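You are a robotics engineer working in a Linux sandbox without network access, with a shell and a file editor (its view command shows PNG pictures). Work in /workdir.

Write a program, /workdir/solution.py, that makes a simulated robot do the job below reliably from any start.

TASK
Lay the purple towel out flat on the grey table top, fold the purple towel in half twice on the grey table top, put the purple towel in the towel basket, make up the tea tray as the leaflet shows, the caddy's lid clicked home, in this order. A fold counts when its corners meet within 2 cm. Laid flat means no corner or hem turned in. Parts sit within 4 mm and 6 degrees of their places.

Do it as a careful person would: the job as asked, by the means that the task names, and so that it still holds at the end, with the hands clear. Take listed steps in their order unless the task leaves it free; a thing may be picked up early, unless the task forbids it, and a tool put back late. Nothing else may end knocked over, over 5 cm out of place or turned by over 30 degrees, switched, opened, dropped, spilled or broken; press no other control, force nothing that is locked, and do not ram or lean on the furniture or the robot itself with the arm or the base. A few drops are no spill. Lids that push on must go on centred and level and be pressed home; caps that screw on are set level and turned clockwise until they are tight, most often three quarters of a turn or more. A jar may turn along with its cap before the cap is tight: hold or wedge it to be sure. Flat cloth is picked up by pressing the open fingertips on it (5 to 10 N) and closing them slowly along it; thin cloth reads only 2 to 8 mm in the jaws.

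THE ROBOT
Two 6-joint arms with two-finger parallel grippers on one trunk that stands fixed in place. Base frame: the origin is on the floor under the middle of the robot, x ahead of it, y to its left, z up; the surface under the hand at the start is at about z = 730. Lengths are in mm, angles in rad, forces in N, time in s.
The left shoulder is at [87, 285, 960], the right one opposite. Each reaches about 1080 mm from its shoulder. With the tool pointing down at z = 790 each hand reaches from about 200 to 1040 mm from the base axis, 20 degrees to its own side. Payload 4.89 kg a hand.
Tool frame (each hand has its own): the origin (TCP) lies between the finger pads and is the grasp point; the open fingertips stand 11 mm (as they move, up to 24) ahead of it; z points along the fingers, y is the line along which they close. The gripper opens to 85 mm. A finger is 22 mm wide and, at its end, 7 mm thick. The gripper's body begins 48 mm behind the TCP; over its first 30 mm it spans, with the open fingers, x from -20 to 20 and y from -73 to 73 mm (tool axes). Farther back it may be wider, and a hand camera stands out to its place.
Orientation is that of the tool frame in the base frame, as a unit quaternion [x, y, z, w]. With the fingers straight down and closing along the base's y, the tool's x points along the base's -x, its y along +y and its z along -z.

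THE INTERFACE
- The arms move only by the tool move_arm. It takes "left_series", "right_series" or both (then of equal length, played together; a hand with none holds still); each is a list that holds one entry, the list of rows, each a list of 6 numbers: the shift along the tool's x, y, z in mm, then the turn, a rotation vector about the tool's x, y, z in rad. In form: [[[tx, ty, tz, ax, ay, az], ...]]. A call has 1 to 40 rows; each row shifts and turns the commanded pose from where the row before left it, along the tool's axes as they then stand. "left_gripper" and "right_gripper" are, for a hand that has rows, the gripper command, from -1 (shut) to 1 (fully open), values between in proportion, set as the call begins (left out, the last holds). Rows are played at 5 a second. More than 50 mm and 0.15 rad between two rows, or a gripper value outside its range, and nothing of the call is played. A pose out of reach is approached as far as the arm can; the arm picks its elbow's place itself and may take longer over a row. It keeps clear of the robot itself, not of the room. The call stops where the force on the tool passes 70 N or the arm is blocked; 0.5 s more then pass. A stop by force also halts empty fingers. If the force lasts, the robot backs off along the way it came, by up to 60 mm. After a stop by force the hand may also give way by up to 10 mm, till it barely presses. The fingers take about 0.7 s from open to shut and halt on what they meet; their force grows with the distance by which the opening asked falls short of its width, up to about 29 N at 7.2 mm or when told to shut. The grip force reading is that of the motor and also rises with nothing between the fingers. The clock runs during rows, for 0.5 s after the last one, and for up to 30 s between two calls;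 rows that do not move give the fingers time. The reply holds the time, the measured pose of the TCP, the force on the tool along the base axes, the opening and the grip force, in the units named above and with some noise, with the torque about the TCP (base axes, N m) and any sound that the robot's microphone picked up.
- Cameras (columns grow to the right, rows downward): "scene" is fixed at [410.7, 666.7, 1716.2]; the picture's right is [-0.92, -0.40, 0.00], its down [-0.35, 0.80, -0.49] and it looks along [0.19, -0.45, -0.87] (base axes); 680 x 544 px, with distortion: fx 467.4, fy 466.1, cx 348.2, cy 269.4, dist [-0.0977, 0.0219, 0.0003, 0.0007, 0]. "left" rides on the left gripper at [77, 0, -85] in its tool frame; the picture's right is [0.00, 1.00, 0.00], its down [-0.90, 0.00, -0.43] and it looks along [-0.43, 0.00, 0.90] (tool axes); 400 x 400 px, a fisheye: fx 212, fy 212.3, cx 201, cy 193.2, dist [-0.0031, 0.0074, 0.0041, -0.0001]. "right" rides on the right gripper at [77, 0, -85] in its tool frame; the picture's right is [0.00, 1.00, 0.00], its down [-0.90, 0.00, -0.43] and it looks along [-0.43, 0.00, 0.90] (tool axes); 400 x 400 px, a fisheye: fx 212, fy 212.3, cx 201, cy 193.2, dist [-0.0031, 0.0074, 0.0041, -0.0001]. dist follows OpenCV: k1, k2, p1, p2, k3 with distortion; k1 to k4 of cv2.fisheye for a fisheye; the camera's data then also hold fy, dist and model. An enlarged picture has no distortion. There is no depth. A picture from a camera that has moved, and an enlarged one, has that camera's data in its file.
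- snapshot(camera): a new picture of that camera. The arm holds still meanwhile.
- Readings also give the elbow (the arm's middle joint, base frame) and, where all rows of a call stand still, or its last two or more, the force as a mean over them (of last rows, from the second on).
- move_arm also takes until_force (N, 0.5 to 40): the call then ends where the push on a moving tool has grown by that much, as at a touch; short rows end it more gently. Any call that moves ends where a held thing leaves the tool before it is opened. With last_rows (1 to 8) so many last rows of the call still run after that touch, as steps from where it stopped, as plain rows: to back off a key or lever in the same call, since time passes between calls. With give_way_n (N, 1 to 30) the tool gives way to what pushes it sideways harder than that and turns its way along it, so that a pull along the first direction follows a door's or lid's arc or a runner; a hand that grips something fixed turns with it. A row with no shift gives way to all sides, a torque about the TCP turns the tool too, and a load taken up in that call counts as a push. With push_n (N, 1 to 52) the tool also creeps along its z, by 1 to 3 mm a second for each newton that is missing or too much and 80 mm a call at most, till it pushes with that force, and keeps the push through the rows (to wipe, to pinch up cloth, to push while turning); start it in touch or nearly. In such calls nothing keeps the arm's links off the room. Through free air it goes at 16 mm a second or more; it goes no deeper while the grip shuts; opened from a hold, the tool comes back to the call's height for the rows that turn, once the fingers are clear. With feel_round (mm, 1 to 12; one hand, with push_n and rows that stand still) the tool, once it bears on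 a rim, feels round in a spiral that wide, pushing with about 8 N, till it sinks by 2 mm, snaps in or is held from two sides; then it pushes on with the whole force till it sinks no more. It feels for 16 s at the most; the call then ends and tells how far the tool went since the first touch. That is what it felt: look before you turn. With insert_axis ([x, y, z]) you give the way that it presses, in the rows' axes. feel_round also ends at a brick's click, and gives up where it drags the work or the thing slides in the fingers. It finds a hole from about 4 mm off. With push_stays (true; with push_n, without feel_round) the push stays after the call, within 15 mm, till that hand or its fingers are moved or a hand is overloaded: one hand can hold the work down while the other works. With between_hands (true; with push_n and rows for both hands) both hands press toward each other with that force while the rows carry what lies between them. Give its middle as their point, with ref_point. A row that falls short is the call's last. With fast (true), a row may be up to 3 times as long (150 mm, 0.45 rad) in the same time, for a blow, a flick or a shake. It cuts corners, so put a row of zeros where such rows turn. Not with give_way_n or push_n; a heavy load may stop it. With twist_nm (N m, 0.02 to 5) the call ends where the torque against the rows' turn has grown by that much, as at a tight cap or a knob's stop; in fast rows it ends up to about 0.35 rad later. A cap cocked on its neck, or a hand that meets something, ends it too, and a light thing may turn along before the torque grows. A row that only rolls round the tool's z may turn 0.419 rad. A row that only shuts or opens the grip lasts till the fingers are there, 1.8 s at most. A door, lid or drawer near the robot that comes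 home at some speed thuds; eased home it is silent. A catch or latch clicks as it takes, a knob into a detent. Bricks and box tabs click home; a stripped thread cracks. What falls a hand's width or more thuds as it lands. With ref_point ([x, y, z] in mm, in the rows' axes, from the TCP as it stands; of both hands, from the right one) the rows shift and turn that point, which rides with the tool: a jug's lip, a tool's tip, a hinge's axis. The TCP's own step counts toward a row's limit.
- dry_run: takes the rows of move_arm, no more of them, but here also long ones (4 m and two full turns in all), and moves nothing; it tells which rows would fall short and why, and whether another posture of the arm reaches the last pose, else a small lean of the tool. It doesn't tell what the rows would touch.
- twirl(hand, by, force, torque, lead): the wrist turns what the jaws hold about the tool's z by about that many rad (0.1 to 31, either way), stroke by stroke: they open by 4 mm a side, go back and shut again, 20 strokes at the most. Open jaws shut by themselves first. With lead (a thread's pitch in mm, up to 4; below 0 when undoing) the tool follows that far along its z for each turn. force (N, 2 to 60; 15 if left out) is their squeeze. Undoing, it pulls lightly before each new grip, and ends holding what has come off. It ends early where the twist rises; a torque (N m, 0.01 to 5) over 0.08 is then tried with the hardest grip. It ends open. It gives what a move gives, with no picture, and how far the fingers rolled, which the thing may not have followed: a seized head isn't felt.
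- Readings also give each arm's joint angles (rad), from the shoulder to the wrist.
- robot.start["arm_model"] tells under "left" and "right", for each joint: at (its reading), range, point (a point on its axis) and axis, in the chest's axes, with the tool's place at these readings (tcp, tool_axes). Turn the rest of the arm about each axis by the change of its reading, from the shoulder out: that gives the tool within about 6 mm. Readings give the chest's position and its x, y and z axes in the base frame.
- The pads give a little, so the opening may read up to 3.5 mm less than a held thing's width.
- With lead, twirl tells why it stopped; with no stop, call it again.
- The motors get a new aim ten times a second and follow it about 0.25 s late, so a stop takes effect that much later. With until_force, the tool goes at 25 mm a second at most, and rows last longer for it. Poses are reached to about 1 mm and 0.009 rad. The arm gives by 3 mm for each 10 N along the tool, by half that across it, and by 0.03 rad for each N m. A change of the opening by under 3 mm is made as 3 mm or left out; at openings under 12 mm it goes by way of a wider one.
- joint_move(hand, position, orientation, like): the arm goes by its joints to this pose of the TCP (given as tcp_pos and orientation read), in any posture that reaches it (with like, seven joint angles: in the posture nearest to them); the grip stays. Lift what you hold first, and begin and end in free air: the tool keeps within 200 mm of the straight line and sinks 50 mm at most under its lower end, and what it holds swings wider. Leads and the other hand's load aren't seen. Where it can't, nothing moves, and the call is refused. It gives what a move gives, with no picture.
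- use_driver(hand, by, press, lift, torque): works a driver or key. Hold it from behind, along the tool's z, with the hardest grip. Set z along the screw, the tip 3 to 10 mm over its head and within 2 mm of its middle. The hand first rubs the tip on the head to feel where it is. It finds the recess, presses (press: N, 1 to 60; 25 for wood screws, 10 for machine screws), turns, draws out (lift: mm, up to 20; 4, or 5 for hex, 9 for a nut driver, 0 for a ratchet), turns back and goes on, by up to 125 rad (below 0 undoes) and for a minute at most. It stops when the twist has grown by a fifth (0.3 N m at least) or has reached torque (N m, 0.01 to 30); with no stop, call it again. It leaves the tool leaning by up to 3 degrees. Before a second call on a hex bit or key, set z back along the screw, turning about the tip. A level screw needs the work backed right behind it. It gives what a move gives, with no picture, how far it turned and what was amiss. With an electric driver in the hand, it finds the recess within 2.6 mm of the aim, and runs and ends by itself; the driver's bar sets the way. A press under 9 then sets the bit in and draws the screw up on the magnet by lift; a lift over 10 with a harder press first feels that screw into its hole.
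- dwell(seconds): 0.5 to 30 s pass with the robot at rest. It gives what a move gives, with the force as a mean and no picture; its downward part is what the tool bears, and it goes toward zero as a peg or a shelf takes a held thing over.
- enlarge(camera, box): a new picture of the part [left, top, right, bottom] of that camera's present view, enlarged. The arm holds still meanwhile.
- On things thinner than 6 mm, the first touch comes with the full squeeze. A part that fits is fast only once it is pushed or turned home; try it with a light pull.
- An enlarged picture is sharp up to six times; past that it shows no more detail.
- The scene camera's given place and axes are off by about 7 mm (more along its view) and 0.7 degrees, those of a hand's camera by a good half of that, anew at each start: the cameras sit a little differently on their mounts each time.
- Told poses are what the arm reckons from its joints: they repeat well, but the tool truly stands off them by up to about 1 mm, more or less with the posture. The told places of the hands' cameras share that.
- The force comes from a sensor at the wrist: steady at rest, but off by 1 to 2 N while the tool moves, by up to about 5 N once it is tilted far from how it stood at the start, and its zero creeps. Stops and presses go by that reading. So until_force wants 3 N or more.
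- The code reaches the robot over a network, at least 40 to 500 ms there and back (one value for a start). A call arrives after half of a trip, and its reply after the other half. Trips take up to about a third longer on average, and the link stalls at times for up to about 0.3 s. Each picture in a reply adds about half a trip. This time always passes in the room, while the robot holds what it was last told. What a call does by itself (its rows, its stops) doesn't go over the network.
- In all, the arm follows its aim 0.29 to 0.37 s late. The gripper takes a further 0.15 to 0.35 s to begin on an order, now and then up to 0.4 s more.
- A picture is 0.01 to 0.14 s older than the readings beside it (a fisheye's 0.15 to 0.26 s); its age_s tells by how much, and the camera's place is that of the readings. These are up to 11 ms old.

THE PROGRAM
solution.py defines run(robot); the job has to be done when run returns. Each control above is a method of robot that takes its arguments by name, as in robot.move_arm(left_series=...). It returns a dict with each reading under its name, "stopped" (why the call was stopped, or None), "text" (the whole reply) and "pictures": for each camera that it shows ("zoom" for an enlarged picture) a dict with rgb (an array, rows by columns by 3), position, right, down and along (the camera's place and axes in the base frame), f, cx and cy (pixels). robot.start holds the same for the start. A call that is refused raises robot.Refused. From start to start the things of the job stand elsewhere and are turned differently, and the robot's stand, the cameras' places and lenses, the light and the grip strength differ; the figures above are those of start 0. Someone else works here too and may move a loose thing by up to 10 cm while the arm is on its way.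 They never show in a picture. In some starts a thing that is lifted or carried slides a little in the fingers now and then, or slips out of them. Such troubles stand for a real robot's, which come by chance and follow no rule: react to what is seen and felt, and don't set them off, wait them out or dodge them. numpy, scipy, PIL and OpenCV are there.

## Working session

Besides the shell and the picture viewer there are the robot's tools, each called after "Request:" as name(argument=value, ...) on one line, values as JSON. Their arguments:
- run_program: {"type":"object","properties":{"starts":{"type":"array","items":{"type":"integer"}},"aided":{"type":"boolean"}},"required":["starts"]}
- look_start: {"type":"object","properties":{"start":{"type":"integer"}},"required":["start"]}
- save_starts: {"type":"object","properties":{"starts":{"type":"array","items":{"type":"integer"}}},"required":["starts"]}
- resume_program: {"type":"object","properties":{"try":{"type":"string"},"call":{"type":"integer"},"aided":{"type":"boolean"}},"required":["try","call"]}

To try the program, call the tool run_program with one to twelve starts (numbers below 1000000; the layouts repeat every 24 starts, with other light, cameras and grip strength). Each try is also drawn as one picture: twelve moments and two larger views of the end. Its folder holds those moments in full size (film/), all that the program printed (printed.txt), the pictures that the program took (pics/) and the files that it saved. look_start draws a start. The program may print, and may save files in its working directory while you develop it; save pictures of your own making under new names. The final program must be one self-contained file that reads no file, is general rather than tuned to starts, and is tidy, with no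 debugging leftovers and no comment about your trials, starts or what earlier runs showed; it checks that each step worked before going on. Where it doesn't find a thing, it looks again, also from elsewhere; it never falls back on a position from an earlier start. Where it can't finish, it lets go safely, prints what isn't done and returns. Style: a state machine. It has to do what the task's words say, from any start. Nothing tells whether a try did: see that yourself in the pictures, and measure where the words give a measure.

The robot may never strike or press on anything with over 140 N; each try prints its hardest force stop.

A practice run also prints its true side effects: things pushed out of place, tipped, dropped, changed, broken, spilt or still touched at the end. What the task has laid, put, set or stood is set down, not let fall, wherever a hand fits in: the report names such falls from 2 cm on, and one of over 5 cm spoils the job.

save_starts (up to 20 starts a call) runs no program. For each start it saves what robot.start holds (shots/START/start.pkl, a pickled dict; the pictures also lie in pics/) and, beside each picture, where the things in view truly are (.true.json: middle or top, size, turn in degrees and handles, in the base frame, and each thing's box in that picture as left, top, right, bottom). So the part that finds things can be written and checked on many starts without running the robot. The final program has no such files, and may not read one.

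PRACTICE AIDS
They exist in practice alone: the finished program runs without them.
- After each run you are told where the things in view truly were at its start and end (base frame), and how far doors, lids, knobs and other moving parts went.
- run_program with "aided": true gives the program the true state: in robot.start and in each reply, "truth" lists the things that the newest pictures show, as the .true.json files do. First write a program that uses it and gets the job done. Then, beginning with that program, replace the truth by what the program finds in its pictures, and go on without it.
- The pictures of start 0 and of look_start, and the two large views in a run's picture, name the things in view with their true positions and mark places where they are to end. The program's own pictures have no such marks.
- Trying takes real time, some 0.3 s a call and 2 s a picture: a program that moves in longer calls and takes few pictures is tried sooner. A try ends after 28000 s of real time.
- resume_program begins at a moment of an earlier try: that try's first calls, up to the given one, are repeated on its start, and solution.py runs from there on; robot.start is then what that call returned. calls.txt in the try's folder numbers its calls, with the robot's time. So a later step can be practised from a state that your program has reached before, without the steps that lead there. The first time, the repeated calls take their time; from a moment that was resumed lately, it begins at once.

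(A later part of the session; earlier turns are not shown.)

```bash
cd /workdir && for d in runs/040_*; do echo "##### $d"; grep -v "^   #" $d/log.txt | grep -E "===|TOWEL|TROUBLE|tidy|real" | cut -c1-230; done
```

```text
##### runs/040_start48
=== survey call 0 real 0
=== make_room call 50 real 177
TOWEL folds 0 BAD spread 276 [[547, 155, 733], [594, 54, 733], [617, -7, 737], [751, 234, 737]] 0.33 791.0
=== spread call 144 real 495
  * tidy? 0 [[464.0, 362.0], [453.0, 42.0], [767.0, 33.0], [781.0, 346.0]] [320.  313.7 313.8 316.6] [-1.3 -3.  -5.1 -5. ] 1.0 0.16
TOWEL folds 0 ok spread 441 [[465, 360, 733], [457, 42, 733], [764, 36, 733], [775, 345, 735]] 0.99 741.0
=== fold_first call 160 real 678
  * tidy? 1 [[469.0, 374.0], [444.0, 46.0], [604.0, 36.0], [624.0, 359.0]] [328.6 159.5 323.2 155.6] [-5.2 -8.  -1.8 -1.4] 0.99 0.19
TOWEL folds 1 ok spread 327 [[467, 360, 733], [456, 43, 733], [446, 54, 742], [476, 369, 747]] 0.52 748.0
=== fold_second call 172 real 765
  * TROUBLE fold_second the right hand fell short of its goal
=== recover call 190 real 962
=== survey call 192 real 969
=== make_room call 214 real 1055
  * tidy? 2 [[464.0, 374.0], [454.0, 208.0], [616.0, 206.0], [624.0, 366.0]] [166.9 161.6 160.7 160.7] [-4.  -1.  -4.1 -6.7] 1.0 0.24
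TOWEL folds 2 ok spread 18 [[465, 355, 733], [466, 352, 763], [462, 370, 740], [474, 365, 737]] 0.27 763.0
=== stow call 218 real 1078
  * tidy? 2 [[567.0, -127.0], [572.0, -231.0], [753.0, -291.0], [774.0, -94.0]] [103.6 190.4 198.4 209.7] [-4.6 -5.3 -7.1 -4.7] 1.21 0.56
TOWEL folds 2 BAD spread 245 [[566, -225, 733], [768, -86, 744], [685, -207, 743], [680, -64, 739]] 0.35 792.0
=== spread call 234 real 1236
  * TROUBLE spread the left hand fell short of its goal
=== recover call 243 real 1314
=== survey call 249 real 1374
=== make_room call 270 real 1447
TOWEL folds 0 BAD spread 309 [[496, 295, 737], [776, 203, 733], [544, 294, 734], [521, 29, 733]] 0.51 758.0
=== spread call 274 real 1478
TOWEL folds 0 BAD spread 308 [[507, 193, 737], [774, 347, 742], [579, 219, 733], [760, 45, 770]] 0.44 773.0
=== spread call 290 real 1698
TOWEL folds 0 BAD spread 313 [[486, 191, 736], [764, 334, 733], [540, 173, 733], [754, 82, 765]] 0.46 766.0
=== spread call 306 real 1885
TOWEL folds 0 BAD spread 306 [[497, 198, 737], [767, 341, 733], [552, 163, 733], [764, 67, 755]] 0.48 765.0
=== spread call 322 real 2110
  * tidy? 0 [[450.0, 275.0], [542.0, -27.0], [776.0, 29.0], [759.0, 340.0]] [315.6 240.6 311.3 315.2] [-0.9 -3.5 -1.8 -0.4] 1.01 0.39
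TOWEL folds 0 BAD spread 424 [[760, 337, 740], [452, 273, 739], [547, -30, 733], [779, 39, 742]] 0.87 765.0
=== spread call 338 real 2338
  * tidy? 0 [[463.0, 263.0], [563.0, -38.0], [805.0, 33.0], [769.0, 340.0]] [317.  252.8 310.  315.6] [-1.6 -2.7 -6.  -4.1] 1.04 0.32
TOWEL folds 0 BAD spread 426 [[768, 336, 733], [465, 261, 739], [566, -39, 733], [798, 33, 734]] 0.92 759.0
=== spread call 354 real 2516
  * tidy? 0 [[498.0, 340.0], [485.0, 23.0], [760.0, 29.0], [763.0, 324.0]] [316.9 274.5 295.6 266.3] [-1.4 -2.1 -3.3 -5.5] 0.97 0.24
TOWEL folds 0 BAD spread 387 [[502, 340, 740], [734, 325, 747], [730, 31, 738], [490, 25, 743]] 0.8 754.0
real 2667.2429122924805
##### runs/040_start50
=== survey call 0 real 0
=== make_room call 50 real 203
TOWEL folds 0 BAD spread 273 [[558, 7, 736], [610, -97, 733], [636, -155, 738], [763, 87, 739]] 0.31 791.0
=== spread call 116 real 391
  * tidy? 0 [[458.0, 65.0], [453.0, -251.0], [762.0, -251.0], [771.0, 49.0]] [316.4 308.6 300.9 313.5] [-1.9 -3.7 -1.9 -2.3] 1.0 0.19
TOWEL folds 0 ok spread 437 [[460, 65, 733], [456, -253, 733], [757, -255, 740], [768, 48, 740]] 0.96 749.0
=== fold_first call 132 real 548
  * tidy? 1 [[462.0, 74.0], [451.0, -249.0], [606.0, -254.0], [615.0, 64.0]] [322.9 155.7 319.  153.2] [-6.6 -6.  -1.  -2.1] 1.01 0.19
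TOWEL folds 1 ok spread 324 [[461, 65, 733], [455, -252, 733], [449, -242, 740], [469, 72, 742]] 0.51 746.0
=== fold_second call 144 real 625
  * tidy? 2 [[455.0, 73.0], [445.0, -91.0], [608.0, -90.0], [616.0, 68.0]] [163.7 163.  158.7 161.5] [-2.6 -2.8 -3.3 -6.9] 0.99 0.23
TOWEL folds 2 ok spread 14 [[458, 58, 733], [457, 56, 760], [455, 70, 744], [467, 66, 737]] 0.27 764.0
=== stow call 163 real 771
TOWEL folds 2 BAD spread 172 [[746, -319, 765], [699, -484, 762], [778, -337, 755], [766, -326, 754]] 0.27 775.0
=== spread call 178 real 993
TOWEL folds 0 BAD spread 169 [[594, -163, 733], [750, -97, 778], [663, -50, 733], [624, -41, 737]] 0.25 783.0
=== spread call 192 real 1195
  * tidy? 0 [[542.0, -66.0], [731.0, -284.0], [782.0, -240.0], [728.0, 81.0]] [288.1  68.  325.3 237.6] [-6.2 -4.  -9.2 -3.2] 0.98 0.54
TOWEL folds 0 BAD spread 364 [[740, -285, 733], [603, -174, 753], [727, 79, 737], [546, -59, 735]] 0.44 771.0
=== spread call 208 real 1399
  * tidy? 0 [[524.0, 78.0], [486.0, -237.0], [753.0, -259.0], [772.0, 40.0]] [317.9 267.9 299.4 250.7] [-1.6 -0.9 -0.7 -1.1] 0.99 0.31
TOWEL folds 0 BAD spread 390 [[729, -256, 738], [486, -237, 737], [527, 78, 737], [739, 30, 738]] 0.79 760.0
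=== spread call 224 real 1557
  * tidy? 0 [[505.0, 49.0], [510.0, -269.0], [786.0, -273.0], [770.0, 47.0]] [318.1 276.1 319.9 265.6] [-3.2 -2.1 -3.2 -1.4] 0.99 0.24
TOWEL folds 0 BAD spread 400 [[754, -268, 752], [511, -269, 736], [508, 48, 736], [724, 35, 752]] 0.84 756.0
=== spread call 240 real 1771
  * tidy? 0 [[499.0, 45.0], [505.0, -273.0], [790.0, -269.0], [770.0, 44.0]] [318.1 285.1 313.5 271.5] [-3.2 -1.4  2.6 -2.9] 0.99 0.22
TOWEL folds 0 BAD spread 409 [[767, -268, 762], [505, -273, 736], [502, 44, 737], [726, 37, 751]] 0.86 762.0
=== spread call 256 real 1958
  * tidy? 0 [[502.0, 56.0], [487.0, -263.0], [777.0, -271.0], [773.0, 39.0]] [318.7 290.1 310.2 271.9] [-2.5 -2.   3.7 -4.4] 0.99 0.22
TOWEL folds 0 BAD spread 412 [[761, -266, 771], [488, -262, 736], [503, 55, 737], [727, 30, 753]] 0.86 771.0
=== spread call 272 real 2179
  * tidy? 0 [[500.0, 59.0], [491.0, -259.0], [805.0, -268.0], [816.0, 46.0]] [318.8 314.8 313.3 316.3] [-3.  -0.8 -0.7 -3.9] 1.0 0.17
TOWEL folds 0 ok spread 444 [[804, -268, 736], [490, -260, 736], [502, 58, 736], [812, 45, 733]] 0.99 741.0
=== fold_first call 288 real 2410
  * tidy? 1 [[506.0, 70.0], [484.0, -256.0], [640.0, -264.0], [660.0, 58.0]] [326.6 156.6 322.7 153.9] [-6.8 -9.6 -1.3 -3.6] 1.0 0.22
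TOWEL folds 1 ok spread 328 [[484, -246, 739], [491, -259, 735], [504, 58, 737], [519, 68, 752]] 0.52 752.0
=== fold_second call 300 real 2513
  * tidy? 2 [[502.0, 57.0], [496.0, -103.0], [655.0, -106.0], [658.0, 53.0]] [160.8 159.3 158.9 156.3] [-5.2 -2.5 -4.3 -4.4] 0.99 0.25
TOWEL folds 2 ok spread 17 [[498, 50, 751], [505, 42, 761], [501, 46, 736], [512, 58, 744]] 0.26 767.0
=== stow call 319 real 2688
  * tidy? 2 [[632.0, -363.0], [666.0, -519.0], [819.0, -483.0], [792.0, -342.0]] [159.6 157.3 144.2 162.2] [-1.3 -8.3 -0.8 -7.8] 1.01 0.44
TOWEL folds 2 BAD spread 165 [[695, -425, 767], [676, -469, 759], [780, -345, 737], [793, -352, 753]] 0.25 780.0
real 2882.9928452968597
##### runs/040_start51
=== survey call 0 real 0
=== make_room call 48 real 160
  * TROUBLE make_room the strainer is not properly between the fingers
=== recover call 59 real 201
=== survey call 61 real 206
=== make_room call 82 real 272
TOWEL folds 0 BAD spread 273 [[638, 116, 733], [683, 11, 733], [708, -52, 738], [851, 180, 738]] 0.34 788.0
=== spread call 166 real 554
  * tidy? 0 [[572.0, 222.0], [561.0, -95.0], [870.0, -97.0], [886.0, 205.0]] [317.  309.3 303.2 315. ] [-3.2 -4.3 -0.5 -4.5] 1.0 0.19
TOWEL folds 0 ok spread 439 [[572, 220, 733], [566, -96, 733], [868, -99, 745], [885, 205, 736]] 0.98 745.0
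=== fold_first call 182 real 768
  * tidy? 1 [[574.0, 223.0], [558.0, -92.0], [715.0, -100.0], [729.0, 222.0]] [315.3 157.5 322.5 155. ] [-5.7 -7.9 -1.6 -2.3] 0.99 0.24
TOWEL folds 1 ok spread 322 [[573, 220, 733], [567, -95, 733], [557, -82, 739], [593, 226, 761]] 0.51 761.0
=== fold_second call 194 real 876
  * tidy? 2 [[569.0, 213.0], [564.0, 57.0], [725.0, 59.0], [728.0, 213.0]] [156.1 160.5 154.5 159.8] [-3.  -3.2 -3.2 -4.5] 1.02 0.24
TOWEL folds 2 ok spread 27 [[571, 213, 733], [570, 200, 763], [566, 212, 746], [588, 220, 751]] 0.26 764.0
=== stow call 214 real 1035
  * tidy? 2 [[748.0, -156.0], [713.0, -317.0], [869.0, -338.0], [888.0, -200.0]] [165.5 157.8 139.4 146.4] [-11.7  -0.9  -8.3  -2. ] 1.01 0.28
TOWEL folds 2 BAD spread 34 [[752, -168, 737], [746, -187, 767], [750, -169, 747], [770, -163, 749]] 0.24 774.0
=== spread call 230 real 1231
  * TROUBLE spread the right hand fell short of its goal
=== recover call 242 real 1381
=== survey call 244 real 1386
=== make_room call 266 real 1467
TOWEL folds 0 BAD spread 182 [[720, -1, 772], [808, 158, 733], [746, 113, 734], [708, 57, 765]] 0.24 792.0
=== spread call 270 real 1501
  * tidy? 0 [[558.0, 118.0], [661.0, -183.0], [874.0, -116.0], [861.0, 205.0]] [317.7 222.6 321.7 314.7] [-1.8 -1.8 -7.3 -4.2] 1.03 0.41
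TOWEL folds 0 BAD spread 425 [[787, -77, 743], [858, 207, 733], [559, 118, 733], [665, -172, 754]] 0.86 757.0
=== spread call 286 real 1746
  * tidy? 0 [[588.0, 193.0], [612.0, -121.0], [872.0, -97.0], [857.0, 205.0]] [315.5 260.9 302.7 268.5] [-1.2 -4.  -4.6 -3.3] 0.97 0.27
TOWEL folds 0 BAD spread 390 [[616, -122, 734], [591, 194, 738], [829, 205, 736], [833, -98, 749]] 0.79 749.0
=== spread call 302 real 1946
  * tidy? 0 [[612.0, 216.0], [603.0, -102.0], [870.0, -102.0], [882.0, 208.0]] [318.  267.1 310.1 270.2] [-1.3 -3.6 -3.4 -7.2] 0.99 0.22
TOWEL folds 0 BAD spread 391 [[606, -101, 735], [615, 216, 737], [845, 208, 752], [827, -94, 751]] 0.84 752.0
=== spread call 318 real 2188
  * tidy? 0 [[603.0, 206.0], [602.0, -112.0], [878.0, -108.0], [876.0, 200.0]] [318.  276.  308.3 273.1] [-1.6 -3.2 -1.4 -4.3] 1.0 0.21
TOWEL folds 0 BAD spread 393 [[604, -110, 735], [605, 208, 737], [843, 200, 754], [846, -103, 751]] 0.86 754.0
=== spread call 334 real 2416
  * tidy? 0 [[600.0, 208.0], [597.0, -110.0], [880.0, -101.0], [874.0, 201.0]] [318.  283.6 302.3 274.6] [-1.5 -3.2 -2.1 -3.8] 1.0 0.19
TOWEL folds 0 BAD spread 402 [[599, -109, 735], [603, 209, 737], [842, 198, 755], [857, -102, 760]] 0.87 760.0
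=== spread call 350 real 2611
  * tidy? 0 [[601.0, 219.0], [582.0, -100.0], [898.0, -108.0], [915.0, 196.0]] [319.4 315.8 304.4 314.4] [-1.8 -3.3 -2.4 -1.4] 1.0 0.19
TOWEL folds 0 ok spread 445 [[585, -99, 735], [604, 219, 737], [915, 199, 733], [896, -109, 736]] 0.99 741.0
=== fold_first call 366 real 2796
  * tidy? 1 [[611.0, 225.0], [574.0, -92.0], [729.0, -108.0], [764.0, 210.0]] [319.4 155.6 319.5 153.7] [-3.3 -9.  -0.1 -4.3] 1.01 0.21
TOWEL folds 1 ok spread 321 [[587, -96, 735], [611, 220, 737], [619, 223, 761], [574, -82, 738]] 0.51 761.0
=== fold_second call 378 real 2899
  * TROUBLE fold_second the right hand fell short of its goal
=== recover call 396 real 3056
=== survey call 398 real 3058
=== make_room call 420 real 3112
  * tidy? 2 [[603.0, 214.0], [593.0, 56.0], [749.0, 44.0], [763.0, 199.0]] [158.8 155.7 155.8 161.4] [-2.1 -2.4 -2.  -6.4] 0.99 0.24
TOWEL folds 2 ok spread 12 [[611, 207, 754], [609, 205, 734], [612, 215, 740], [601, 213, 745]] 0.26 763.0
=== stow call 424 real 3131
  * tidy? 2 [[797.0, -217.0], [755.0, -366.0], [856.0, -427.0], [972.0, -306.0]] [154.9 118.7 167.5 196.4] [-6.3 -3.9 -5.1 -2.4] 0.98 0.76
TOWEL folds 2 BAD spread 133 [[774, -236, 737], [785, -346, 739], [778, -327, 741], [758, -368, 763]] 0.23 796.0
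real 3263.921616792679
##### runs/040_start52
=== survey call 0 real 0
=== make_room call 51 real 213
  * TROUBLE make_room stopped in row 1 (left hand): the held thing left the tool; the commanded pose is now the measured one
=== recover call 64 real 258
=== survey call 66 real 263
=== make_room call 108 real 438
  * TROUBLE make_room stopped in row 1 (left hand): the held thing left the tool; the commanded pose is now the measured one
=== recover call 119 real 497
=== survey call 121 real 505
=== make_room call 163 real 707
  * TROUBLE make_room stopped in row 3 (left hand): the held thing left the tool; the commanded pose is now the measured one
=== recover call 174 real 758
=== survey call 176 real 763
=== make_room call 218 real 973
TOWEL folds 0 BAD spread 275 [[622, 57, 735], [678, -32, 733], [704, -94, 738], [837, 147, 739]] 0.31 785.0
=== spread call 302 real 1316
  * tidy? 0 [[570.0, 163.0], [554.0, -149.0], [864.0, -156.0], [876.0, 150.0]] [313.1 310.  306.  306. ] [-1.1 -4.2 -6.  -5.1] 0.99 0.29
TOWEL folds 0 ok spread 434 [[582, 158, 763], [560, -149, 733], [865, -151, 733], [871, 153, 734]] 0.93 763.0
=== fold_first call 318 real 1484
  * tidy? 1 [[598.0, 178.0], [550.0, -147.0], [709.0, -153.0], [722.0, 163.0]] [328.1 158.7 316.2 125. ] [-2.5 -6.8 -1.9 -1.5] 1.08 0.21
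TOWEL folds 1 BAD spread 329 [[588, 165, 733], [557, -148, 733], [553, -134, 743], [604, 178, 749]] 0.49 790.0
=== spread call 330 real 1567
  * tidy? 0 [[716.0, 142.0], [724.0, -175.0], [879.0, -168.0], [881.0, 144.0]] [317.3 154.6 312.  165. ] [-4.7 -6.9 -6.9 -4.2] 1.02 0.28
TOWEL folds 0 BAD spread 330 [[720, 139, 733], [731, -176, 733], [725, -163, 743], [741, 154, 744]] 0.51 755.0
=== spread call 346 real 1807
  * tidy? 0 [[702.0, 108.0], [786.0, -152.0], [870.0, -163.0], [867.0, 150.0]] [272.8  85.  312.2 169.5] [-3.  -7.  -8.5 -4.5] 1.06 0.49
TOWEL folds 0 BAD spread 309 [[703, 105, 733], [840, -162, 754], [830, -158, 767], [727, 126, 744]] 0.37 772.0
=== spread call 362 real 2006
  * tidy? 0 [[703.0, 110.0], [753.0, -150.0], [863.0, -163.0], [872.0, 143.0]] [264.5 110.7 306.5 171.6] [-3.1 -7.2 -7.2 -2.6] 0.93 0.57
TOWEL folds 0 BAD spread 308 [[704, 107, 733], [841, -163, 749], [834, -163, 760], [734, 126, 744]] 0.37 770.0
=== spread call 378 real 2286
TOWEL folds 0 BAD spread 308 [[700, 109, 733], [836, -163, 752], [829, -157, 764], [738, 129, 746]] 0.35 768.0
=== spread call 394 real 2531
TOWEL folds 0 BAD spread 265 [[716, 48, 733], [823, -172, 741], [819, -160, 733], [744, 81, 745]] 0.29 771.0
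=== spread call 410 real 2745
TOWEL folds 0 BAD spread 261 [[718, 42, 733], [850, -160, 733], [834, -151, 738], [746, 79, 745]] 0.29 773.0
=== spread call 426 real 2925
TOWEL folds 0 BAD spread 242 [[734, 5, 733], [806, -178, 733], [831, -156, 733], [755, 59, 746]] 0.3 774.0
real 3142.510932445526
##### runs/040_start53
=== survey call 0 real 0
=== make_room call 48 real 196
TOWEL folds 0 BAD spread 273 [[588, 166, 733], [633, 61, 733], [658, -2, 738], [801, 230, 738]] 0.34 788.0
=== spread call 139 real 454
  * tidy? 0 [[517.0, 345.0], [507.0, 28.0], [814.0, 21.0], [831.0, 323.0]] [316.8 307.4 301.7 315.1] [-1.4 -4.3 -3.  -3.4] 1.01 0.18
TOWEL folds 0 ok spread 438 [[517, 344, 733], [510, 25, 733], [809, 18, 745], [828, 321, 735]] 0.97 750.0
=== fold_first call 155 real 653
  * tidy? 1 [[521.0, 352.0], [501.0, 31.0], [657.0, 21.0], [674.0, 340.0]] [321.3 156.7 318.7 153.6] [-3.5 -3.6 -2.6 -2.2] 1.0 0.19
TOWEL folds 1 ok spread 322 [[519, 344, 733], [509, 26, 733], [499, 36, 742], [524, 348, 746]] 0.51 748.0
=== fold_second call 167 real 727
  * TROUBLE fold_second the right hand fell short of its goal
=== recover call 185 real 887
=== survey call 187 real 891
=== make_room call 209 real 970
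  * tidy? 2 [[516.0, 350.0], [505.0, 189.0], [665.0, 186.0], [675.0, 344.0]] [162.1 159.7 158.9 158.6] [-2.6 -2.2 -4.6 -6.9] 1.0 0.22
TOWEL folds 2 ok spread 16 [[516, 337, 733], [517, 332, 761], [512, 347, 743], [521, 342, 738]] 0.27 761.0
=== stow call 213 real 993
  * TROUBLE stow the right hand fell short of its goal
=== recover call 223 real 1081
=== survey call 227 real 1158
  * TROUBLE survey the right hand fell short of its goal
=== recover call 228 real 1163
=== survey call 230 real 1174
=== make_room call 252 real 1256
TOWEL folds 0 BAD spread 19 [[805, 204, 736], [823, 209, 760], [821, 195, 736], [811, 198, 740]] 0.22 775.0
=== spread call 256 real 1295
  * TROUBLE spread the right hand fell short of its goal
=== recover call 265 real 1383
real 1439.4514038562775
##### runs/040_start55
=== survey call 0 real 0
=== make_room call 49 real 209
  * TROUBLE make_room stopped in row 15 (left hand): the held thing left the tool; the commanded pose is now the measured one
=== recover call 124 real 430
=== survey call 126 real 433
=== make_room call 147 real 507
TOWEL folds 0 BAD spread 267 [[630, 29, 735], [676, -78, 733], [692, -132, 733], [847, 85, 738]] 0.35 792.0
=== spread call 170 real 616
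  * tidy? 0 [[561.0, 43.0], [561.0, -277.0], [878.0, -276.0], [876.0, 40.0]] [320.2 316.5 315.  315. ] [-1.6 -3.4 -5.4 -4.2] 1.0 0.16
TOWEL folds 0 ok spread 443 [[562, 42, 733], [563, -275, 733], [876, -271, 733], [873, 39, 735]] 0.99 741.0
=== fold_first call 186 real 756
  * TROUBLE fold_first the left hand fell short of its goal
=== recover call 187 real 769
=== survey call 187 real 769
=== make_room call 209 real 862
  * tidy? 0 [[561.0, 44.0], [561.0, -276.0], [877.0, -276.0], [876.0, 39.0]] [319.5 315.7 315.  315.1] [-1.  -2.2 -5.9 -4.9] 1.0 0.16
TOWEL folds 0 ok spread 443 [[562, 42, 733], [563, -275, 733], [876, -271, 733], [873, 39, 735]] 0.99 741.0
=== fold_first call 213 real 896
  * TROUBLE fold_first the left hand fell short of its goal
=== recover call 214 real 905
=== survey call 214 real 905
=== make_room call 236 real 1002
  * tidy? 0 [[561.0, 44.0], [561.0, -277.0], [879.0, -274.0], [876.0, 39.0]] [320.9 317.9 313.5 315.1] [-1.1 -3.2 -6.3 -4.3] 1.0 0.16
TOWEL folds 0 ok spread 443 [[562, 42, 733], [563, -275, 733], [876, -271, 733], [873, 39, 735]] 0.99 741.0
=== fold_first call 240 real 1043
  * TROUBLE fold_first the left hand fell short of its goal
=== recover call 241 real 1052
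real 1060.7357559204102
##### runs/040_start56
=== survey call 0 real 0
=== make_room call 51 real 211
TOWEL folds 0 BAD spread 273 [[638, 66, 733], [683, -39, 733], [708, -102, 738], [851, 130, 738]] 0.34 788.0
=== spread call 117 real 390
  * TROUBLE spread stopped in row 3 (left hand): the held thing left the tool; the commanded pose is now the measured one
=== recover call 124 real 467
=== survey call 131 real 485
=== make_room call 153 real 575
TOWEL folds 0 BAD spread 286 [[638, 66, 733], [681, -40, 733], [702, -118, 742], [859, 121, 734]] 0.36 788.0
=== spread call 157 real 615
  * tidy? 0 [[582.0, 138.0], [553.0, -178.0], [862.0, -201.0], [895.0, 103.0]] [316.8 309.8 305.6 315.6] [-1.  -2.9 -3.5 -4. ] 1.0 0.22
TOWEL folds 0 ok spread 438 [[582, 139, 733], [555, -177, 733], [852, -200, 746], [894, 100, 736]] 0.97 752.0
=== fold_first call 173 real 748
  * tidy? 1 [[581.0, 146.0], [550.0, -174.0], [706.0, -190.0], [736.0, 129.0]] [321.  156.6 320.8 155.8] [-4.  -4.8 -1.5 -3.2] 0.99 0.19
TOWEL folds 1 ok spread 321 [[579, 139, 733], [554, -176, 733], [550, -167, 739], [585, 143, 744]] 0.52 746.0
=== fold_second call 185 real 834
  * tidy? 2 [[575.0, 145.0], [560.0, -18.0], [723.0, -27.0], [740.0, 128.0]] [163.4 163.1 156.5 165.9] [-3.2 -3.5 -4.8 -6.1] 1.0 0.22
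TOWEL folds 2 ok spread 22 [[582, 138, 733], [575, 124, 760], [571, 141, 744], [588, 142, 738]] 0.27 761.0
=== stow call 204 real 1034
  * tidy? 2 [[750.0, -271.0], [709.0, -430.0], [866.0, -457.0], [894.0, -315.0]] [163.3 160.  143.7 150.6] [-7.3 -1.5 -6.2 -2. ] 1.03 0.49
TOWEL folds 2 BAD spread 51 [[758, -279, 737], [752, -324, 758], [756, -277, 745], [768, -276, 742]] 0.25 781.0
=== spread call 220 real 1230
  * TROUBLE spread the right hand fell short of its goal
=== recover call 228 real 1338
=== survey call 234 real 1412
=== make_room call 256 real 1471
  * tidy? 0 [[554.0, 36.0], [564.0, -104.0], [826.0, -148.0], [888.0, -45.0]] [140.  265.7 120.  343.5] [-0.7 -4.5 -4.9 -1.8] 0.94 0.63
TOWEL folds 0 BAD spread 325 [[548, 31, 734], [800, -65, 732], [818, -150, 737], [551, 10, 737]] 0.36 773.0
=== spread call 260 real 1494
  * TROUBLE spread the towel is not between the fingers
=== recover call 266 real 1566
=== survey call 273 real 1602
=== make_room call 295 real 1690
  * tidy? 0 [[557.0, 41.0], [556.0, -100.0], [818.0, -147.0], [880.0, -44.0]] [140.1 266.3 120.3 334. ] [-4.5 -4.  -4.4 -1.8] 0.94 0.61
TOWEL folds 0 BAD spread 318 [[547, 28, 733], [794, -61, 733], [810, -150, 737], [547, 8, 735]] 0.36 771.0
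=== spread call 299 real 1731
TOWEL folds 0 BAD spread 302 [[870, 105, 733], [622, -39, 733], [849, -191, 770], [609, -7, 752]] 0.37 770.0
=== spread call 315 real 1960
TOWEL folds 0 BAD spread 309 [[874, 104, 733], [610, -34, 733], [852, -204, 747], [632, 8, 768]] 0.42 768.0
=== spread call 331 real 2156
TOWEL folds 0 BAD spread 305 [[876, 106, 733], [612, -46, 733], [869, -182, 766], [632, -13, 768]] 0.42 770.0
=== spread call 347 real 2372
TOWEL folds 0 BAD spread 308 [[879, 110, 733], [605, -31, 733], [845, -126, 753], [666, 24, 758]] 0.43 768.0
real 2568.662588596344
##### runs/040_start64
=== survey call 0 real 0
=== make_room call 48 real 208
TOWEL folds 0 BAD spread 273 [[638, 116, 733], [683, 11, 733], [708, -52, 738], [851, 180, 738]] 0.34 788.0
=== spread call 151 real 491
  * tidy? 0 [[563.0, 217.0], [562.0, -98.0], [869.0, -95.0], [878.0, 205.0]] [315.2 307.6 299.5 315.8] [-1.5 -3.8 -2.1 -5.1] 1.0 0.2
TOWEL folds 0 ok spread 432 [[563, 218, 733], [566, -99, 733], [857, -94, 758], [875, 203, 735]] 0.96 758.0
=== fold_first call 167 real 670
  * tidy? 1 [[567.0, 227.0], [557.0, -95.0], [715.0, -98.0], [720.0, 220.0]] [322.8 157.2 318.4 153.4] [-6.6 -6.4 -1.2 -2.3] 1.0 0.2
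TOWEL folds 1 ok spread 324 [[565, 219, 733], [566, -98, 733], [559, -88, 737], [575, 226, 749]] 0.51 750.0
=== fold_second call 179 real 741
  * tidy? 2 [[563.0, 223.0], [554.0, 61.0], [714.0, 57.0], [722.0, 213.0]] [162.  159.9 155.8 158.9] [-1.  -2.  -3.2 -1.7] 1.0 0.21
TOWEL folds 2 ok spread 20 [[563, 214, 733], [565, 202, 762], [561, 221, 750], [572, 221, 738]] 0.27 762.0
=== stow call 199 real 904
TOWEL folds 2 BAD spread 27 [[908, -213, 739], [906, -206, 773], [921, -221, 754], [918, -230, 748]] 0.24 780.0
=== spread call 215 real 1147
TOWEL folds 0 BAD spread 139 [[667, 7, 733], [721, 135, 756], [731, 92, 733], [680, 90, 737]] 0.26 785.0
=== spread call 230 real 1354
TOWEL folds 0 BAD spread 332 [[728, 74, 733], [522, 107, 733], [628, -66, 733], [854, 89, 743]] 0.34 773.0
=== spread call 244 real 1489
  * TROUBLE spread the left hand fell short of its goal
=== recover call 252 real 1553
=== survey call 258 real 1614
=== make_room call 279 real 1699
TOWEL folds 0 BAD spread 386 [[564, 29, 733], [483, 122, 667], [601, -2, 733], [866, 78, 743]] 0.37 766.0
=== spread call 283 real 1734
  * TROUBLE spread the left hand fell short of its goal
=== recover call 292 real 1858
=== survey call 298 real 1922
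=== make_room call 319 real 2003
TOWEL folds 0 BAD spread 377 [[555, 62, 733], [488, 115, 654], [583, 46, 733], [862, 71, 738]] 0.33 762.0
=== spread call 323 real 2038
  * TROUBLE spread the left hand fell short of its goal
=== recover call 332 real 2141
=== survey call 338 real 2234
=== make_room call 359 real 2320
TOWEL folds 0 BAD spread 364 [[575, 90, 733], [515, 64, 670], [617, 99, 733], [879, 68, 734]] 0.35 763.0
=== spread call 363 real 2360
TOWEL folds 0 BAD spread 205 [[729, 165, 738], [772, 81, 748], [597, 142, 745], [573, 33, 733]] 0.45 767.0
=== spread call 378 real 2562
TOWEL folds 0 BAD spread 360 [[590, -125, 738], [706, 134, 733], [820, 152, 759], [785, 36, 744]] 0.61 777.0
real 2774.5230627059937
```

```bash
cd /workdir && ls runs/040_start52 | head -50; sed -n '/=== make_room call 51/,/=== recover call 64/p' runs/040_start52/log.txt | cut -c1-220; sed -n '/=== make_room call 108/,/=== recover call 119/p' runs/040_start52/log.txt | cut -c1-220;  sed -n '/=== make_room call 163/,/=== recover call 174/p' runs/040_start52/log.txt | cut -c1-220; grep -B14 "TROUBLE make_room" runs/040_start55/log.txt | cut -c1-220;  grep -B12 "TROUBLE make_room" runs/040_start51/log.txt | cut -c1-220; grep -B8 -m1 "TROUBLE spread" runs/040_start56/log.txt | cut -c1-220
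```

```text
calls.txt
film
film.png
log.txt
pics
printed.txt
solution.py
state108.pkl
state119.pkl
state121.pkl
state163.pkl
state174.pkl
state176.pkl
state218.pkl
state302.pkl
state318.pkl
state330.pkl
state346.pkl
state362.pkl
state378.pkl
state394.pkl
state410.pkl
state426.pkl
state51.pkl
state64.pkl
state66.pkl
towel1.pkl
towel10.pkl
towel11.pkl
towel12.pkl
towel13.pkl
towel14.pkl
towel2.pkl
towel3.pkl
towel4.pkl
towel5.pkl
towel6.pkl
towel7.pkl
towel8.pkl
towel9.pkl
=== make_room call 51 real 213
   #52 140.9 l [782.6, 27.3, 1072.3, 0.3, -1.1, -0.5] F[0.0, 0.1, -0.2] w85.2 g0.0 j19   
   #53 enlarge {'camera': 'left', 'box': [97, 13, 307, 223]}
  * zone [728.  -9.] 0.0
  * park cup [748.  158.1 730.    0. ] left [748.  158.1 784.9 315.    0.    0. ] [836. 366. 730.  50.]
   #54 145.5 l [748.4, 158.9, 899.9, -45.2, -0.2, 0.3] F[0.2, -0.9, 0.4] w77.3 g0.2 j-35   
   #55 enlarge {'camera': 'left', 'box': [140, 108, 258, 226]}
   #56 147.4 l [748.7, 156.5, 840.2, -45.2, 0.3, -0.0] F[0.0, 0.8, -0.3] w77.3 g0.1 j-35   
   #57 enlarge {'camera': 'left', 'box': [125, 112, 277, 264]}
   #58 150.8 l [748.4, 156.4, 784.5, -44.7, 0.3, -0.0] F[0.5, 0.4, 0.1] w77.3 g0.0 j-34 {'until_force': 6}  
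   #59 152.1 l [748.0, 156.5, 785.6, -45.2, -0.5, -0.2] F[-0.9, 0.7, 0.3] w77.3 g0.1 j-35   
   #60 153.3 l [749.2, 156.8, 784.6, -45.2, 0.2, 0.1] F[-0.4, 0.2, 0.2] w77.3 g0.0 j-35   
   #61 155.7 l [749.2, 156.8, 784.8, -45.2, 0.2, 0.1] F[-0.4, 0.3, 0.5] w53.3 g26.7 j-35   
   #62 157.1 l [748.1, 156.7, 809.4, -44.7, 0.3, -0.0] F[-0.6, 0.7, -2.1] w53.3 g27.1 j-34   
   #63 158.3 l [748.8, 156.8, 865.6, -45.2, -0.3, 0.2] F[-0.2, 0.3, -0.1] w51.6 g1.8 j-35   
   #64 159.0 l [753.7, 163.4, 864.7, -43.6, -0.3, 0.2] F[-0.4, 0.4, -0.1] w0.0 g8.7 j-34  stopped in row 1 (left hand): the held thing left the tool; the commanded pose is now the  
  * TROUBLE make_room stopped in row 1 (left hand): the held thing left the tool; the commanded pose is now the measured one
=== recover call 64 real 258
=== make_room call 108 real 438
   #109 290.7 l [781.7, 28.4, 1070.6, 0.1, -1.4, 0.0] F[-0.6, 0.2, 0.0] w85.2 g0.1 j19   
   #110 enlarge {'camera': 'left', 'box': [94, 12, 304, 222]}
  * zone [728.  -9.] 0.0
  * park cup [956.2 115.2 730.    0. ] left [957.3 114.9 787.1 345.   15.    0. ] [836. 386. 730.  20.]
   #111 295.0 l [928.5, 123.1, 898.1, -15.1, 15.0, 0.0] F[1.2, 0.1, -0.4] w77.3 g0.0 j-5   
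   #112 enlarge {'camera': 'left', 'box': [140, 99, 260, 219]}
   #113 297.0 l [946.3, 118.9, 840.7, -15.1, 15.0, 0.0] F[0.1, 0.2, -0.9] w77.3 g0.0 j-5   
   #114 enlarge {'camera': 'left', 'box': [124, 101, 278, 255]}
   #115 300.3 l [959.5, 114.8, 786.8, -15.1, 15.0, 0.0] F[0.2, 0.5, 0.0] w77.3 g0.0 j-5 {'until_force': 6}  
   #116 301.5 l [959.6, 115.0, 787.0, -15.1, 15.0, 0.0] F[0.3, 0.4, 0.0] w77.3 g0.2 j-5   
   #117 303.9 l [960.1, 115.2, 787.5, -14.8, 15.1, 0.1] F[-0.3, 0.2, -0.3] w55.2 g26.9 j-4   
   #118 305.4 l [960.1, 115.2, 811.7, -14.8, 15.0, -0.0] F[0.9, 0.2, -1.2] w55.7 g0.1 j-4   
   #119 306.1 l [960.0, 115.3, 818.7, -14.8, 15.1, 0.1] F[0.7, 0.8, -0.8] w2.4 g1.2 j-4  stopped in row 1 (left hand): the held thing left the tool; the commanded pose is now the  
  * TROUBLE make_room stopped in row 1 (left hand): the held thing left the tool; the commanded pose is now the measured one
=== recover call 119 real 497
=== make_room call 163 real 707
   #164 438.7 l [782.9, 26.4, 1074.3, 0.2, -1.1, 0.0] F[-0.1, 0.2, -0.2] w85.2 g0.0 j19   
   #165 enlarge {'camera': 'left', 'box': [97, 13, 305, 221]}
  * zone [728.  -9.] 0.0
  * park cup [956.6 113.8 730.    0. ] left [957.7 113.6 787.1 345.   15.    0. ] [836. 366. 730.  20.]
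   #166 443.0 l [929.6, 121.2, 898.3, -15.0, 15.2, -0.1] F[0.0, -1.0, -0.1] w77.3 g0.1 j-5   
   #167 enlarge {'camera': 'left', 'box': [141, 98, 261, 218]}
   #168 444.9 l [944.8, 116.2, 839.3, -15.0, 15.2, -0.1] F[0.6, 0.2, -0.7] w77.3 g0.0 j-4   
   #169 enlarge {'camera': 'left', 'box': [124, 102, 278, 256]}
   #170 448.3 l [958.4, 112.2, 787.8, -15.4, 14.9, 0.2] F[0.7, 0.3, -0.8] w77.3 g0.0 j-5 {'until_force': 6}  
   #171 449.5 l [959.2, 114.0, 786.9, -14.8, 14.9, 0.3] F[1.2, -0.5, -0.6] w77.3 g0.0 j-4   
   #172 450.7 l [958.5, 112.7, 787.0, -14.8, 15.1, -0.2] F[0.9, 0.3, -0.8] w77.3 g0.0 j-4   
   #173 453.1 l [958.5, 112.8, 787.4, -14.8, 15.0, -0.4] F[1.0, 0.2, -0.7] w55.2 g26.4 j-4   
   #174 455.2 l [958.8, 112.6, 812.0, -15.3, 14.9, 0.2] F[0.2, -0.9, -0.1] w0.0 g0.0 j-5  stopped in row 3 (left hand): the held thing left the tool; the commanded pose is now the  
  * TROUBLE make_room stopped in row 3 (left hand): the held thing left the tool; the commanded pose is now the measured one
=== recover call 174 real 758
   #112 251.4 l [726.9, 507.3, 817.9, 19.8, 45.3, -0.0] F[1.0, -0.8, -3.7] w65.5 g0.0 j1   
   #113 252.6 l [728.2, 507.8, 885.0, 19.8, 45.1, -0.0] F[0.7, -0.8, -3.5] w65.5 g0.0 j1   
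  * park sweet [ 844.9 -213.5  730.     0. ] left [ 837.5 -213.5  764.6    0.    35.     0. ] [614. 510. 730.   0.]
   #114 258.2 l [773.2, -213.4, 856.7, 0.4, 34.9, 0.1] F[-1.0, -1.4, -2.1] w55.6 g0.0 j34   
   #115 enlarge {'camera': 'left', 'box': [136, 110, 264, 238]}
   #116 260.5 l [806.9, -213.6, 810.3, 0.1, 35.2, -0.2] F[-1.4, -1.4, -1.7] w55.6 g0.1 j32   
   #117 enlarge {'camera': 'left', 'box': [118, 115, 282, 279]}
   #118 264.0 l [838.0, -213.1, 764.4, 0.1, 34.9, -0.0] F[-1.1, -1.5, -2.5] w55.6 g0.0 j31 {'until_force': 6}  
   #119 265.3 l [838.8, -214.2, 764.0, 0.1, 35.0, -0.0] F[-1.2, -1.8, -1.9] w55.6 g0.0 j31   
   #120 266.6 l [838.3, -214.4, 764.3, 0.4, 35.0, 0.5] F[-0.7, -1.6, -1.9] w55.6 g0.1 j31   
   #121 269.0 l [838.4, -214.3, 764.7, 0.4, 34.9, 0.4] F[-1.3, -1.6, -2.4] w20.0 g33.9 j31   
   #122 270.5 l [838.1, -213.7, 789.7, -0.0, 35.0, -0.2] F[-0.8, -1.9, -2.5] w20.0 g33.7 j31   
   #123 271.8 l [838.3, -213.9, 843.9, 0.4, 35.0, 0.4] F[-0.8, -1.6, -3.0] w20.0 g33.8 j31   
   #124 275.4 l [696.8, 227.1, 843.8, 0.1, 35.0, -0.0] F[-1.1, -2.3, -2.5] w0.0 g26.7 j6  stopped in row 15 (left hand): the held thing left the tool; the commanded pose is now the 
  * TROUBLE make_room stopped in row 15 (left hand): the held thing left the tool; the commanded pose is now the measured one
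   #50 132.7 l [795.5, 62.0, 1073.4, 0.2, -0.8, 0.2] F[-0.8, -0.6, -0.5] w85.3 g0.0 j17   
   #51 enlarge {'camera': 'left', 'box': [95, 11, 305, 221]}
  * zone [732.  46.] 0.0
  * park strainer [814.2 267.7 730.    0. ] left [814.2 267.7 781.4   0.    0.    0. ] [820. 301. 730.   0.]
   #52 136.9 l [814.1, 267.9, 896.1, -0.3, -0.3, -0.1] F[-0.3, -0.3, 0.4] w85.3 g0.1 j1   
   #53 enlarge {'camera': 'left', 'box': [140, 109, 260, 229]}
   #54 138.9 l [814.0, 266.5, 836.0, 0.1, 0.0, 0.2] F[0.1, 0.2, 0.5] w85.3 g0.0 j2   
   #55 enlarge {'camera': 'left', 'box': [123, 113, 277, 267]}
   #56 142.2 l [814.0, 266.5, 781.7, 0.1, 0.2, -0.2] F[-0.6, -0.1, 0.6] w85.3 g0.0 j2 {'until_force': 6}  
   #57 143.4 l [814.7, 266.8, 781.0, 0.1, -0.1, 0.2] F[-0.4, -0.3, 0.2] w85.3 g0.1 j2   
   #58 144.7 l [813.9, 266.3, 782.4, -0.5, 0.3, -0.2] F[-0.5, -0.3, -0.2] w85.3 g0.0 j1   
   #59 147.5 l [814.0, 266.8, 781.6, -0.2, -0.2, -0.1] F[0.1, -0.5, 0.2] w0.0 g26.9 j1   
  * TROUBLE make_room the strainer is not properly between the fingers
   #121 259.4 l [838.1, 108.0, 756.3, -31.3, -0.3, -0.2] F[-1.5, 1.0, 7.9] w25.2 g0.2 j-19 {'push_n': 7}  
   #121 259.4 r [724.8, -78.7, 759.3, -22.3, 0.4, -0.0] F[1.1, 1.8, 7.6] w24.5 g1.6 j39 {'push_n': 7}  
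   #122 261.3 l [837.9, 107.7, 756.8, -31.5, 0.3, -0.0] F[0.1, -0.9, 6.9] w11.9 g3.9 j-19 {'push_n': 7}  
   #122 261.3 r [724.8, -79.4, 759.8, -22.3, 0.2, 0.2] F[0.7, 0.9, 7.8] w12.9 g3.1 j39 {'push_n': 7}  
   #123 267.4 l [837.8, 108.0, 757.4, -31.5, -0.1, 0.2] F[-1.0, 1.0, 7.6] w3.8 g4.3 j-19 {'push_n': 7}  
   #123 267.4 r [724.8, -79.5, 760.1, -22.1, 0.1, 0.1] F[0.1, 0.6, 6.8] w7.3 g23.6 j39 {'push_n': 7}  
   #124 268.6 l [837.9, 108.8, 793.1, -31.5, -0.1, 0.2] F[0.2, 0.8, -0.3] w0.0 g24.2 j-19  stopped in row 3 (left hand): the held thing left the tool; the commanded pose is now the  
   #124 268.6 r [724.5, -79.4, 796.6, -22.1, 0.1, 0.1] F[0.3, -0.1, 0.7] w6.6 g22.4 j39  stopped in row 3 (left hand): the held thing left the tool; the commanded pose is now the  
  * TROUBLE spread stopped in row 3 (left hand): the held thing left the tool; the commanded pose is now the measured one
```

```bash
cd /workdir && grep -l "held thing left" runs/*/log.txt; grep -h "held thing left" runs/*/log.txt | grep "^   #" | cut -c1-200 | head -40
```

```text
runs/031_start300/log.txt
runs/033_start948/log.txt
runs/036_start49/log.txt
runs/040_start52/log.txt
runs/040_start55/log.txt
runs/040_start56/log.txt
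runs/043_start49/log.txt
   #60 166.1 l [855.9, 12.6, 866.3, -14.9, 0.2, 0.1] F[-0.5, -0.7, -0.2] w3.9 g2.2 j4  stopped in row 2 (left hand): the held thing left the tool; the commanded pose is now the  
   #78 190.7 r [902.5, -127.0, 818.6, 15.2, 15.0, -0.3] F[-1.0, 0.1, -0.7] w0.0 g22.9 j-5  stopped in row 1 (right hand): the held thing left the tool; the commanded pose is now the 
   #275 603.7 l [944.1, 314.2, 896.0, 42.3, 0.2, 0.2] F[0.1, 0.7, -1.4] w0.0 g20.7 j41  stopped in row 1 (left hand): the held thing left the tool; the commanded pose is now the  
   #64 159.0 l [753.7, 163.4, 864.7, -43.6, -0.3, 0.2] F[-0.4, 0.4, -0.1] w0.0 g8.7 j-34  stopped in row 1 (left hand): the held thing left the tool; the commanded pose is now the  
   #119 306.1 l [960.0, 115.3, 818.7, -14.8, 15.1, 0.1] F[0.7, 0.8, -0.8] w2.4 g1.2 j-4  stopped in row 1 (left hand): the held thing left the tool; the commanded pose is now the  
   #174 455.2 l [958.8, 112.6, 812.0, -15.3, 14.9, 0.2] F[0.2, -0.9, -0.1] w0.0 g0.0 j-5  stopped in row 3 (left hand): the held thing left the tool; the commanded pose is now the  
   #124 275.4 l [696.8, 227.1, 843.8, 0.1, 35.0, -0.0] F[-1.1, -2.3, -2.5] w0.0 g26.7 j6  stopped in row 15 (left hand): the held thing left the tool; the commanded pose is now the 
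   #124 268.6 l [837.9, 108.8, 793.1, -31.5, -0.1, 0.2] F[0.2, 0.8, -0.3] w0.0 g24.2 j-19  stopped in row 3 (left hand): the held thing left the tool; the commanded pose is now the  
   #124 268.6 r [724.5, -79.4, 796.6, -22.1, 0.1, 0.1] F[0.3, -0.1, 0.7] w6.6 g22.4 j39  stopped in row 3 (left hand): the held thing left the tool; the commanded pose is now the  
   #248 562.1 r [546.7, -25.5, 810.2, 15.2, -0.0, -0.2] F[-0.1, 0.1, -0.2] w85.2 g0.2 j12  stopped in row 2 (right hand): the held thing left the tool; the commanded pose is now the 
```

```bash
cd /workdir && grep -h -E "SECOND LOOK|not where it was|no longer free|met something|not properly" runs/0[2-4]*/log.txt | grep -v "^   #" | sort | uniq -c | sort -rn | head -30; grep -l -E "SECOND LOOK|not where it was|no longer free|met something|not properly" runs/0[2-4]*/log.txt; sed -n '/=== recover call 59/,/=== spread/p' runs/040_start51/log.txt | grep -v "^   #" | cut -c1-200; cat runs/040_start52/calls.txt | head -5; ls runs/040_start52/film
```

```text
      3   * TROUBLE assemble the inner lid is not where it was
      1 TROUBLE the fingers met something on the way to the caddy
      1   * TROUBLE make_room the strainer is not properly between the fingers
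      1   * TROUBLE assemble the teapot is not where it was
runs/033_start1092/log.txt
runs/034_start49/log.txt
runs/038_start49/log.txt
runs/040_start51/log.txt
=== recover call 59 real 201
=== survey call 61 real 206
  * leaflet 0.58 [1054.  -31.  730.    0.]
  * trays [np.float32(0.61), np.float32(0.26)] baskets [np.float32(0.44), np.float32(0.4), np.float32(0.37), np.float32(0.22)]
  * missing []
=== make_room call 82 real 272
  * zone [732.  46.] 0.0
  * park cup [903.5 166.6 730.    0. ] left [903.5 166.6 784.9 345.    0.    0. ] [800. 561. 730.  30.]
  * set down cup -0.27
  * park cup [926.7  47.8 730.    0. ] left [927.8  47.5 787.1 345.   15.    0. ] [680. 561. 730.  40.]
  * set down cup 0.92
  * park caddy [580.4  44.7 730.    0. ] left [580.4  44.7 778.4 330.    0.    0. ] [600. 641. 730.  60.]
  * set down caddy -0.05
  * park sweet [ 937.5  -91.8  730.  -150.4] left [930.  -91.  764.6  -5.4  35.    0. ] [ 740.   661.   730.  -170.4]
  * set down sweet 0.64
TOWEL folds 0 BAD spread 273 [[638, 116, 733], [683, 11, 733], [708, -52, 738], [851, 180, 738]] 0.34 788.0
=== spread call 166 real 554
1 2.8 s move_arm
2 6.0 s move_arm
3 6.2 s enlarge
4 10.3 s move_arm
5 10.6 s enlarge
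00_0s.png
01_26s.png
02_70s.png
03_108s.png
04_159s.png
05_223s.png
06_343s.png
07_464s.png
08_584s.png
09_726s.png
10_998s.png
11_1112s.png
```

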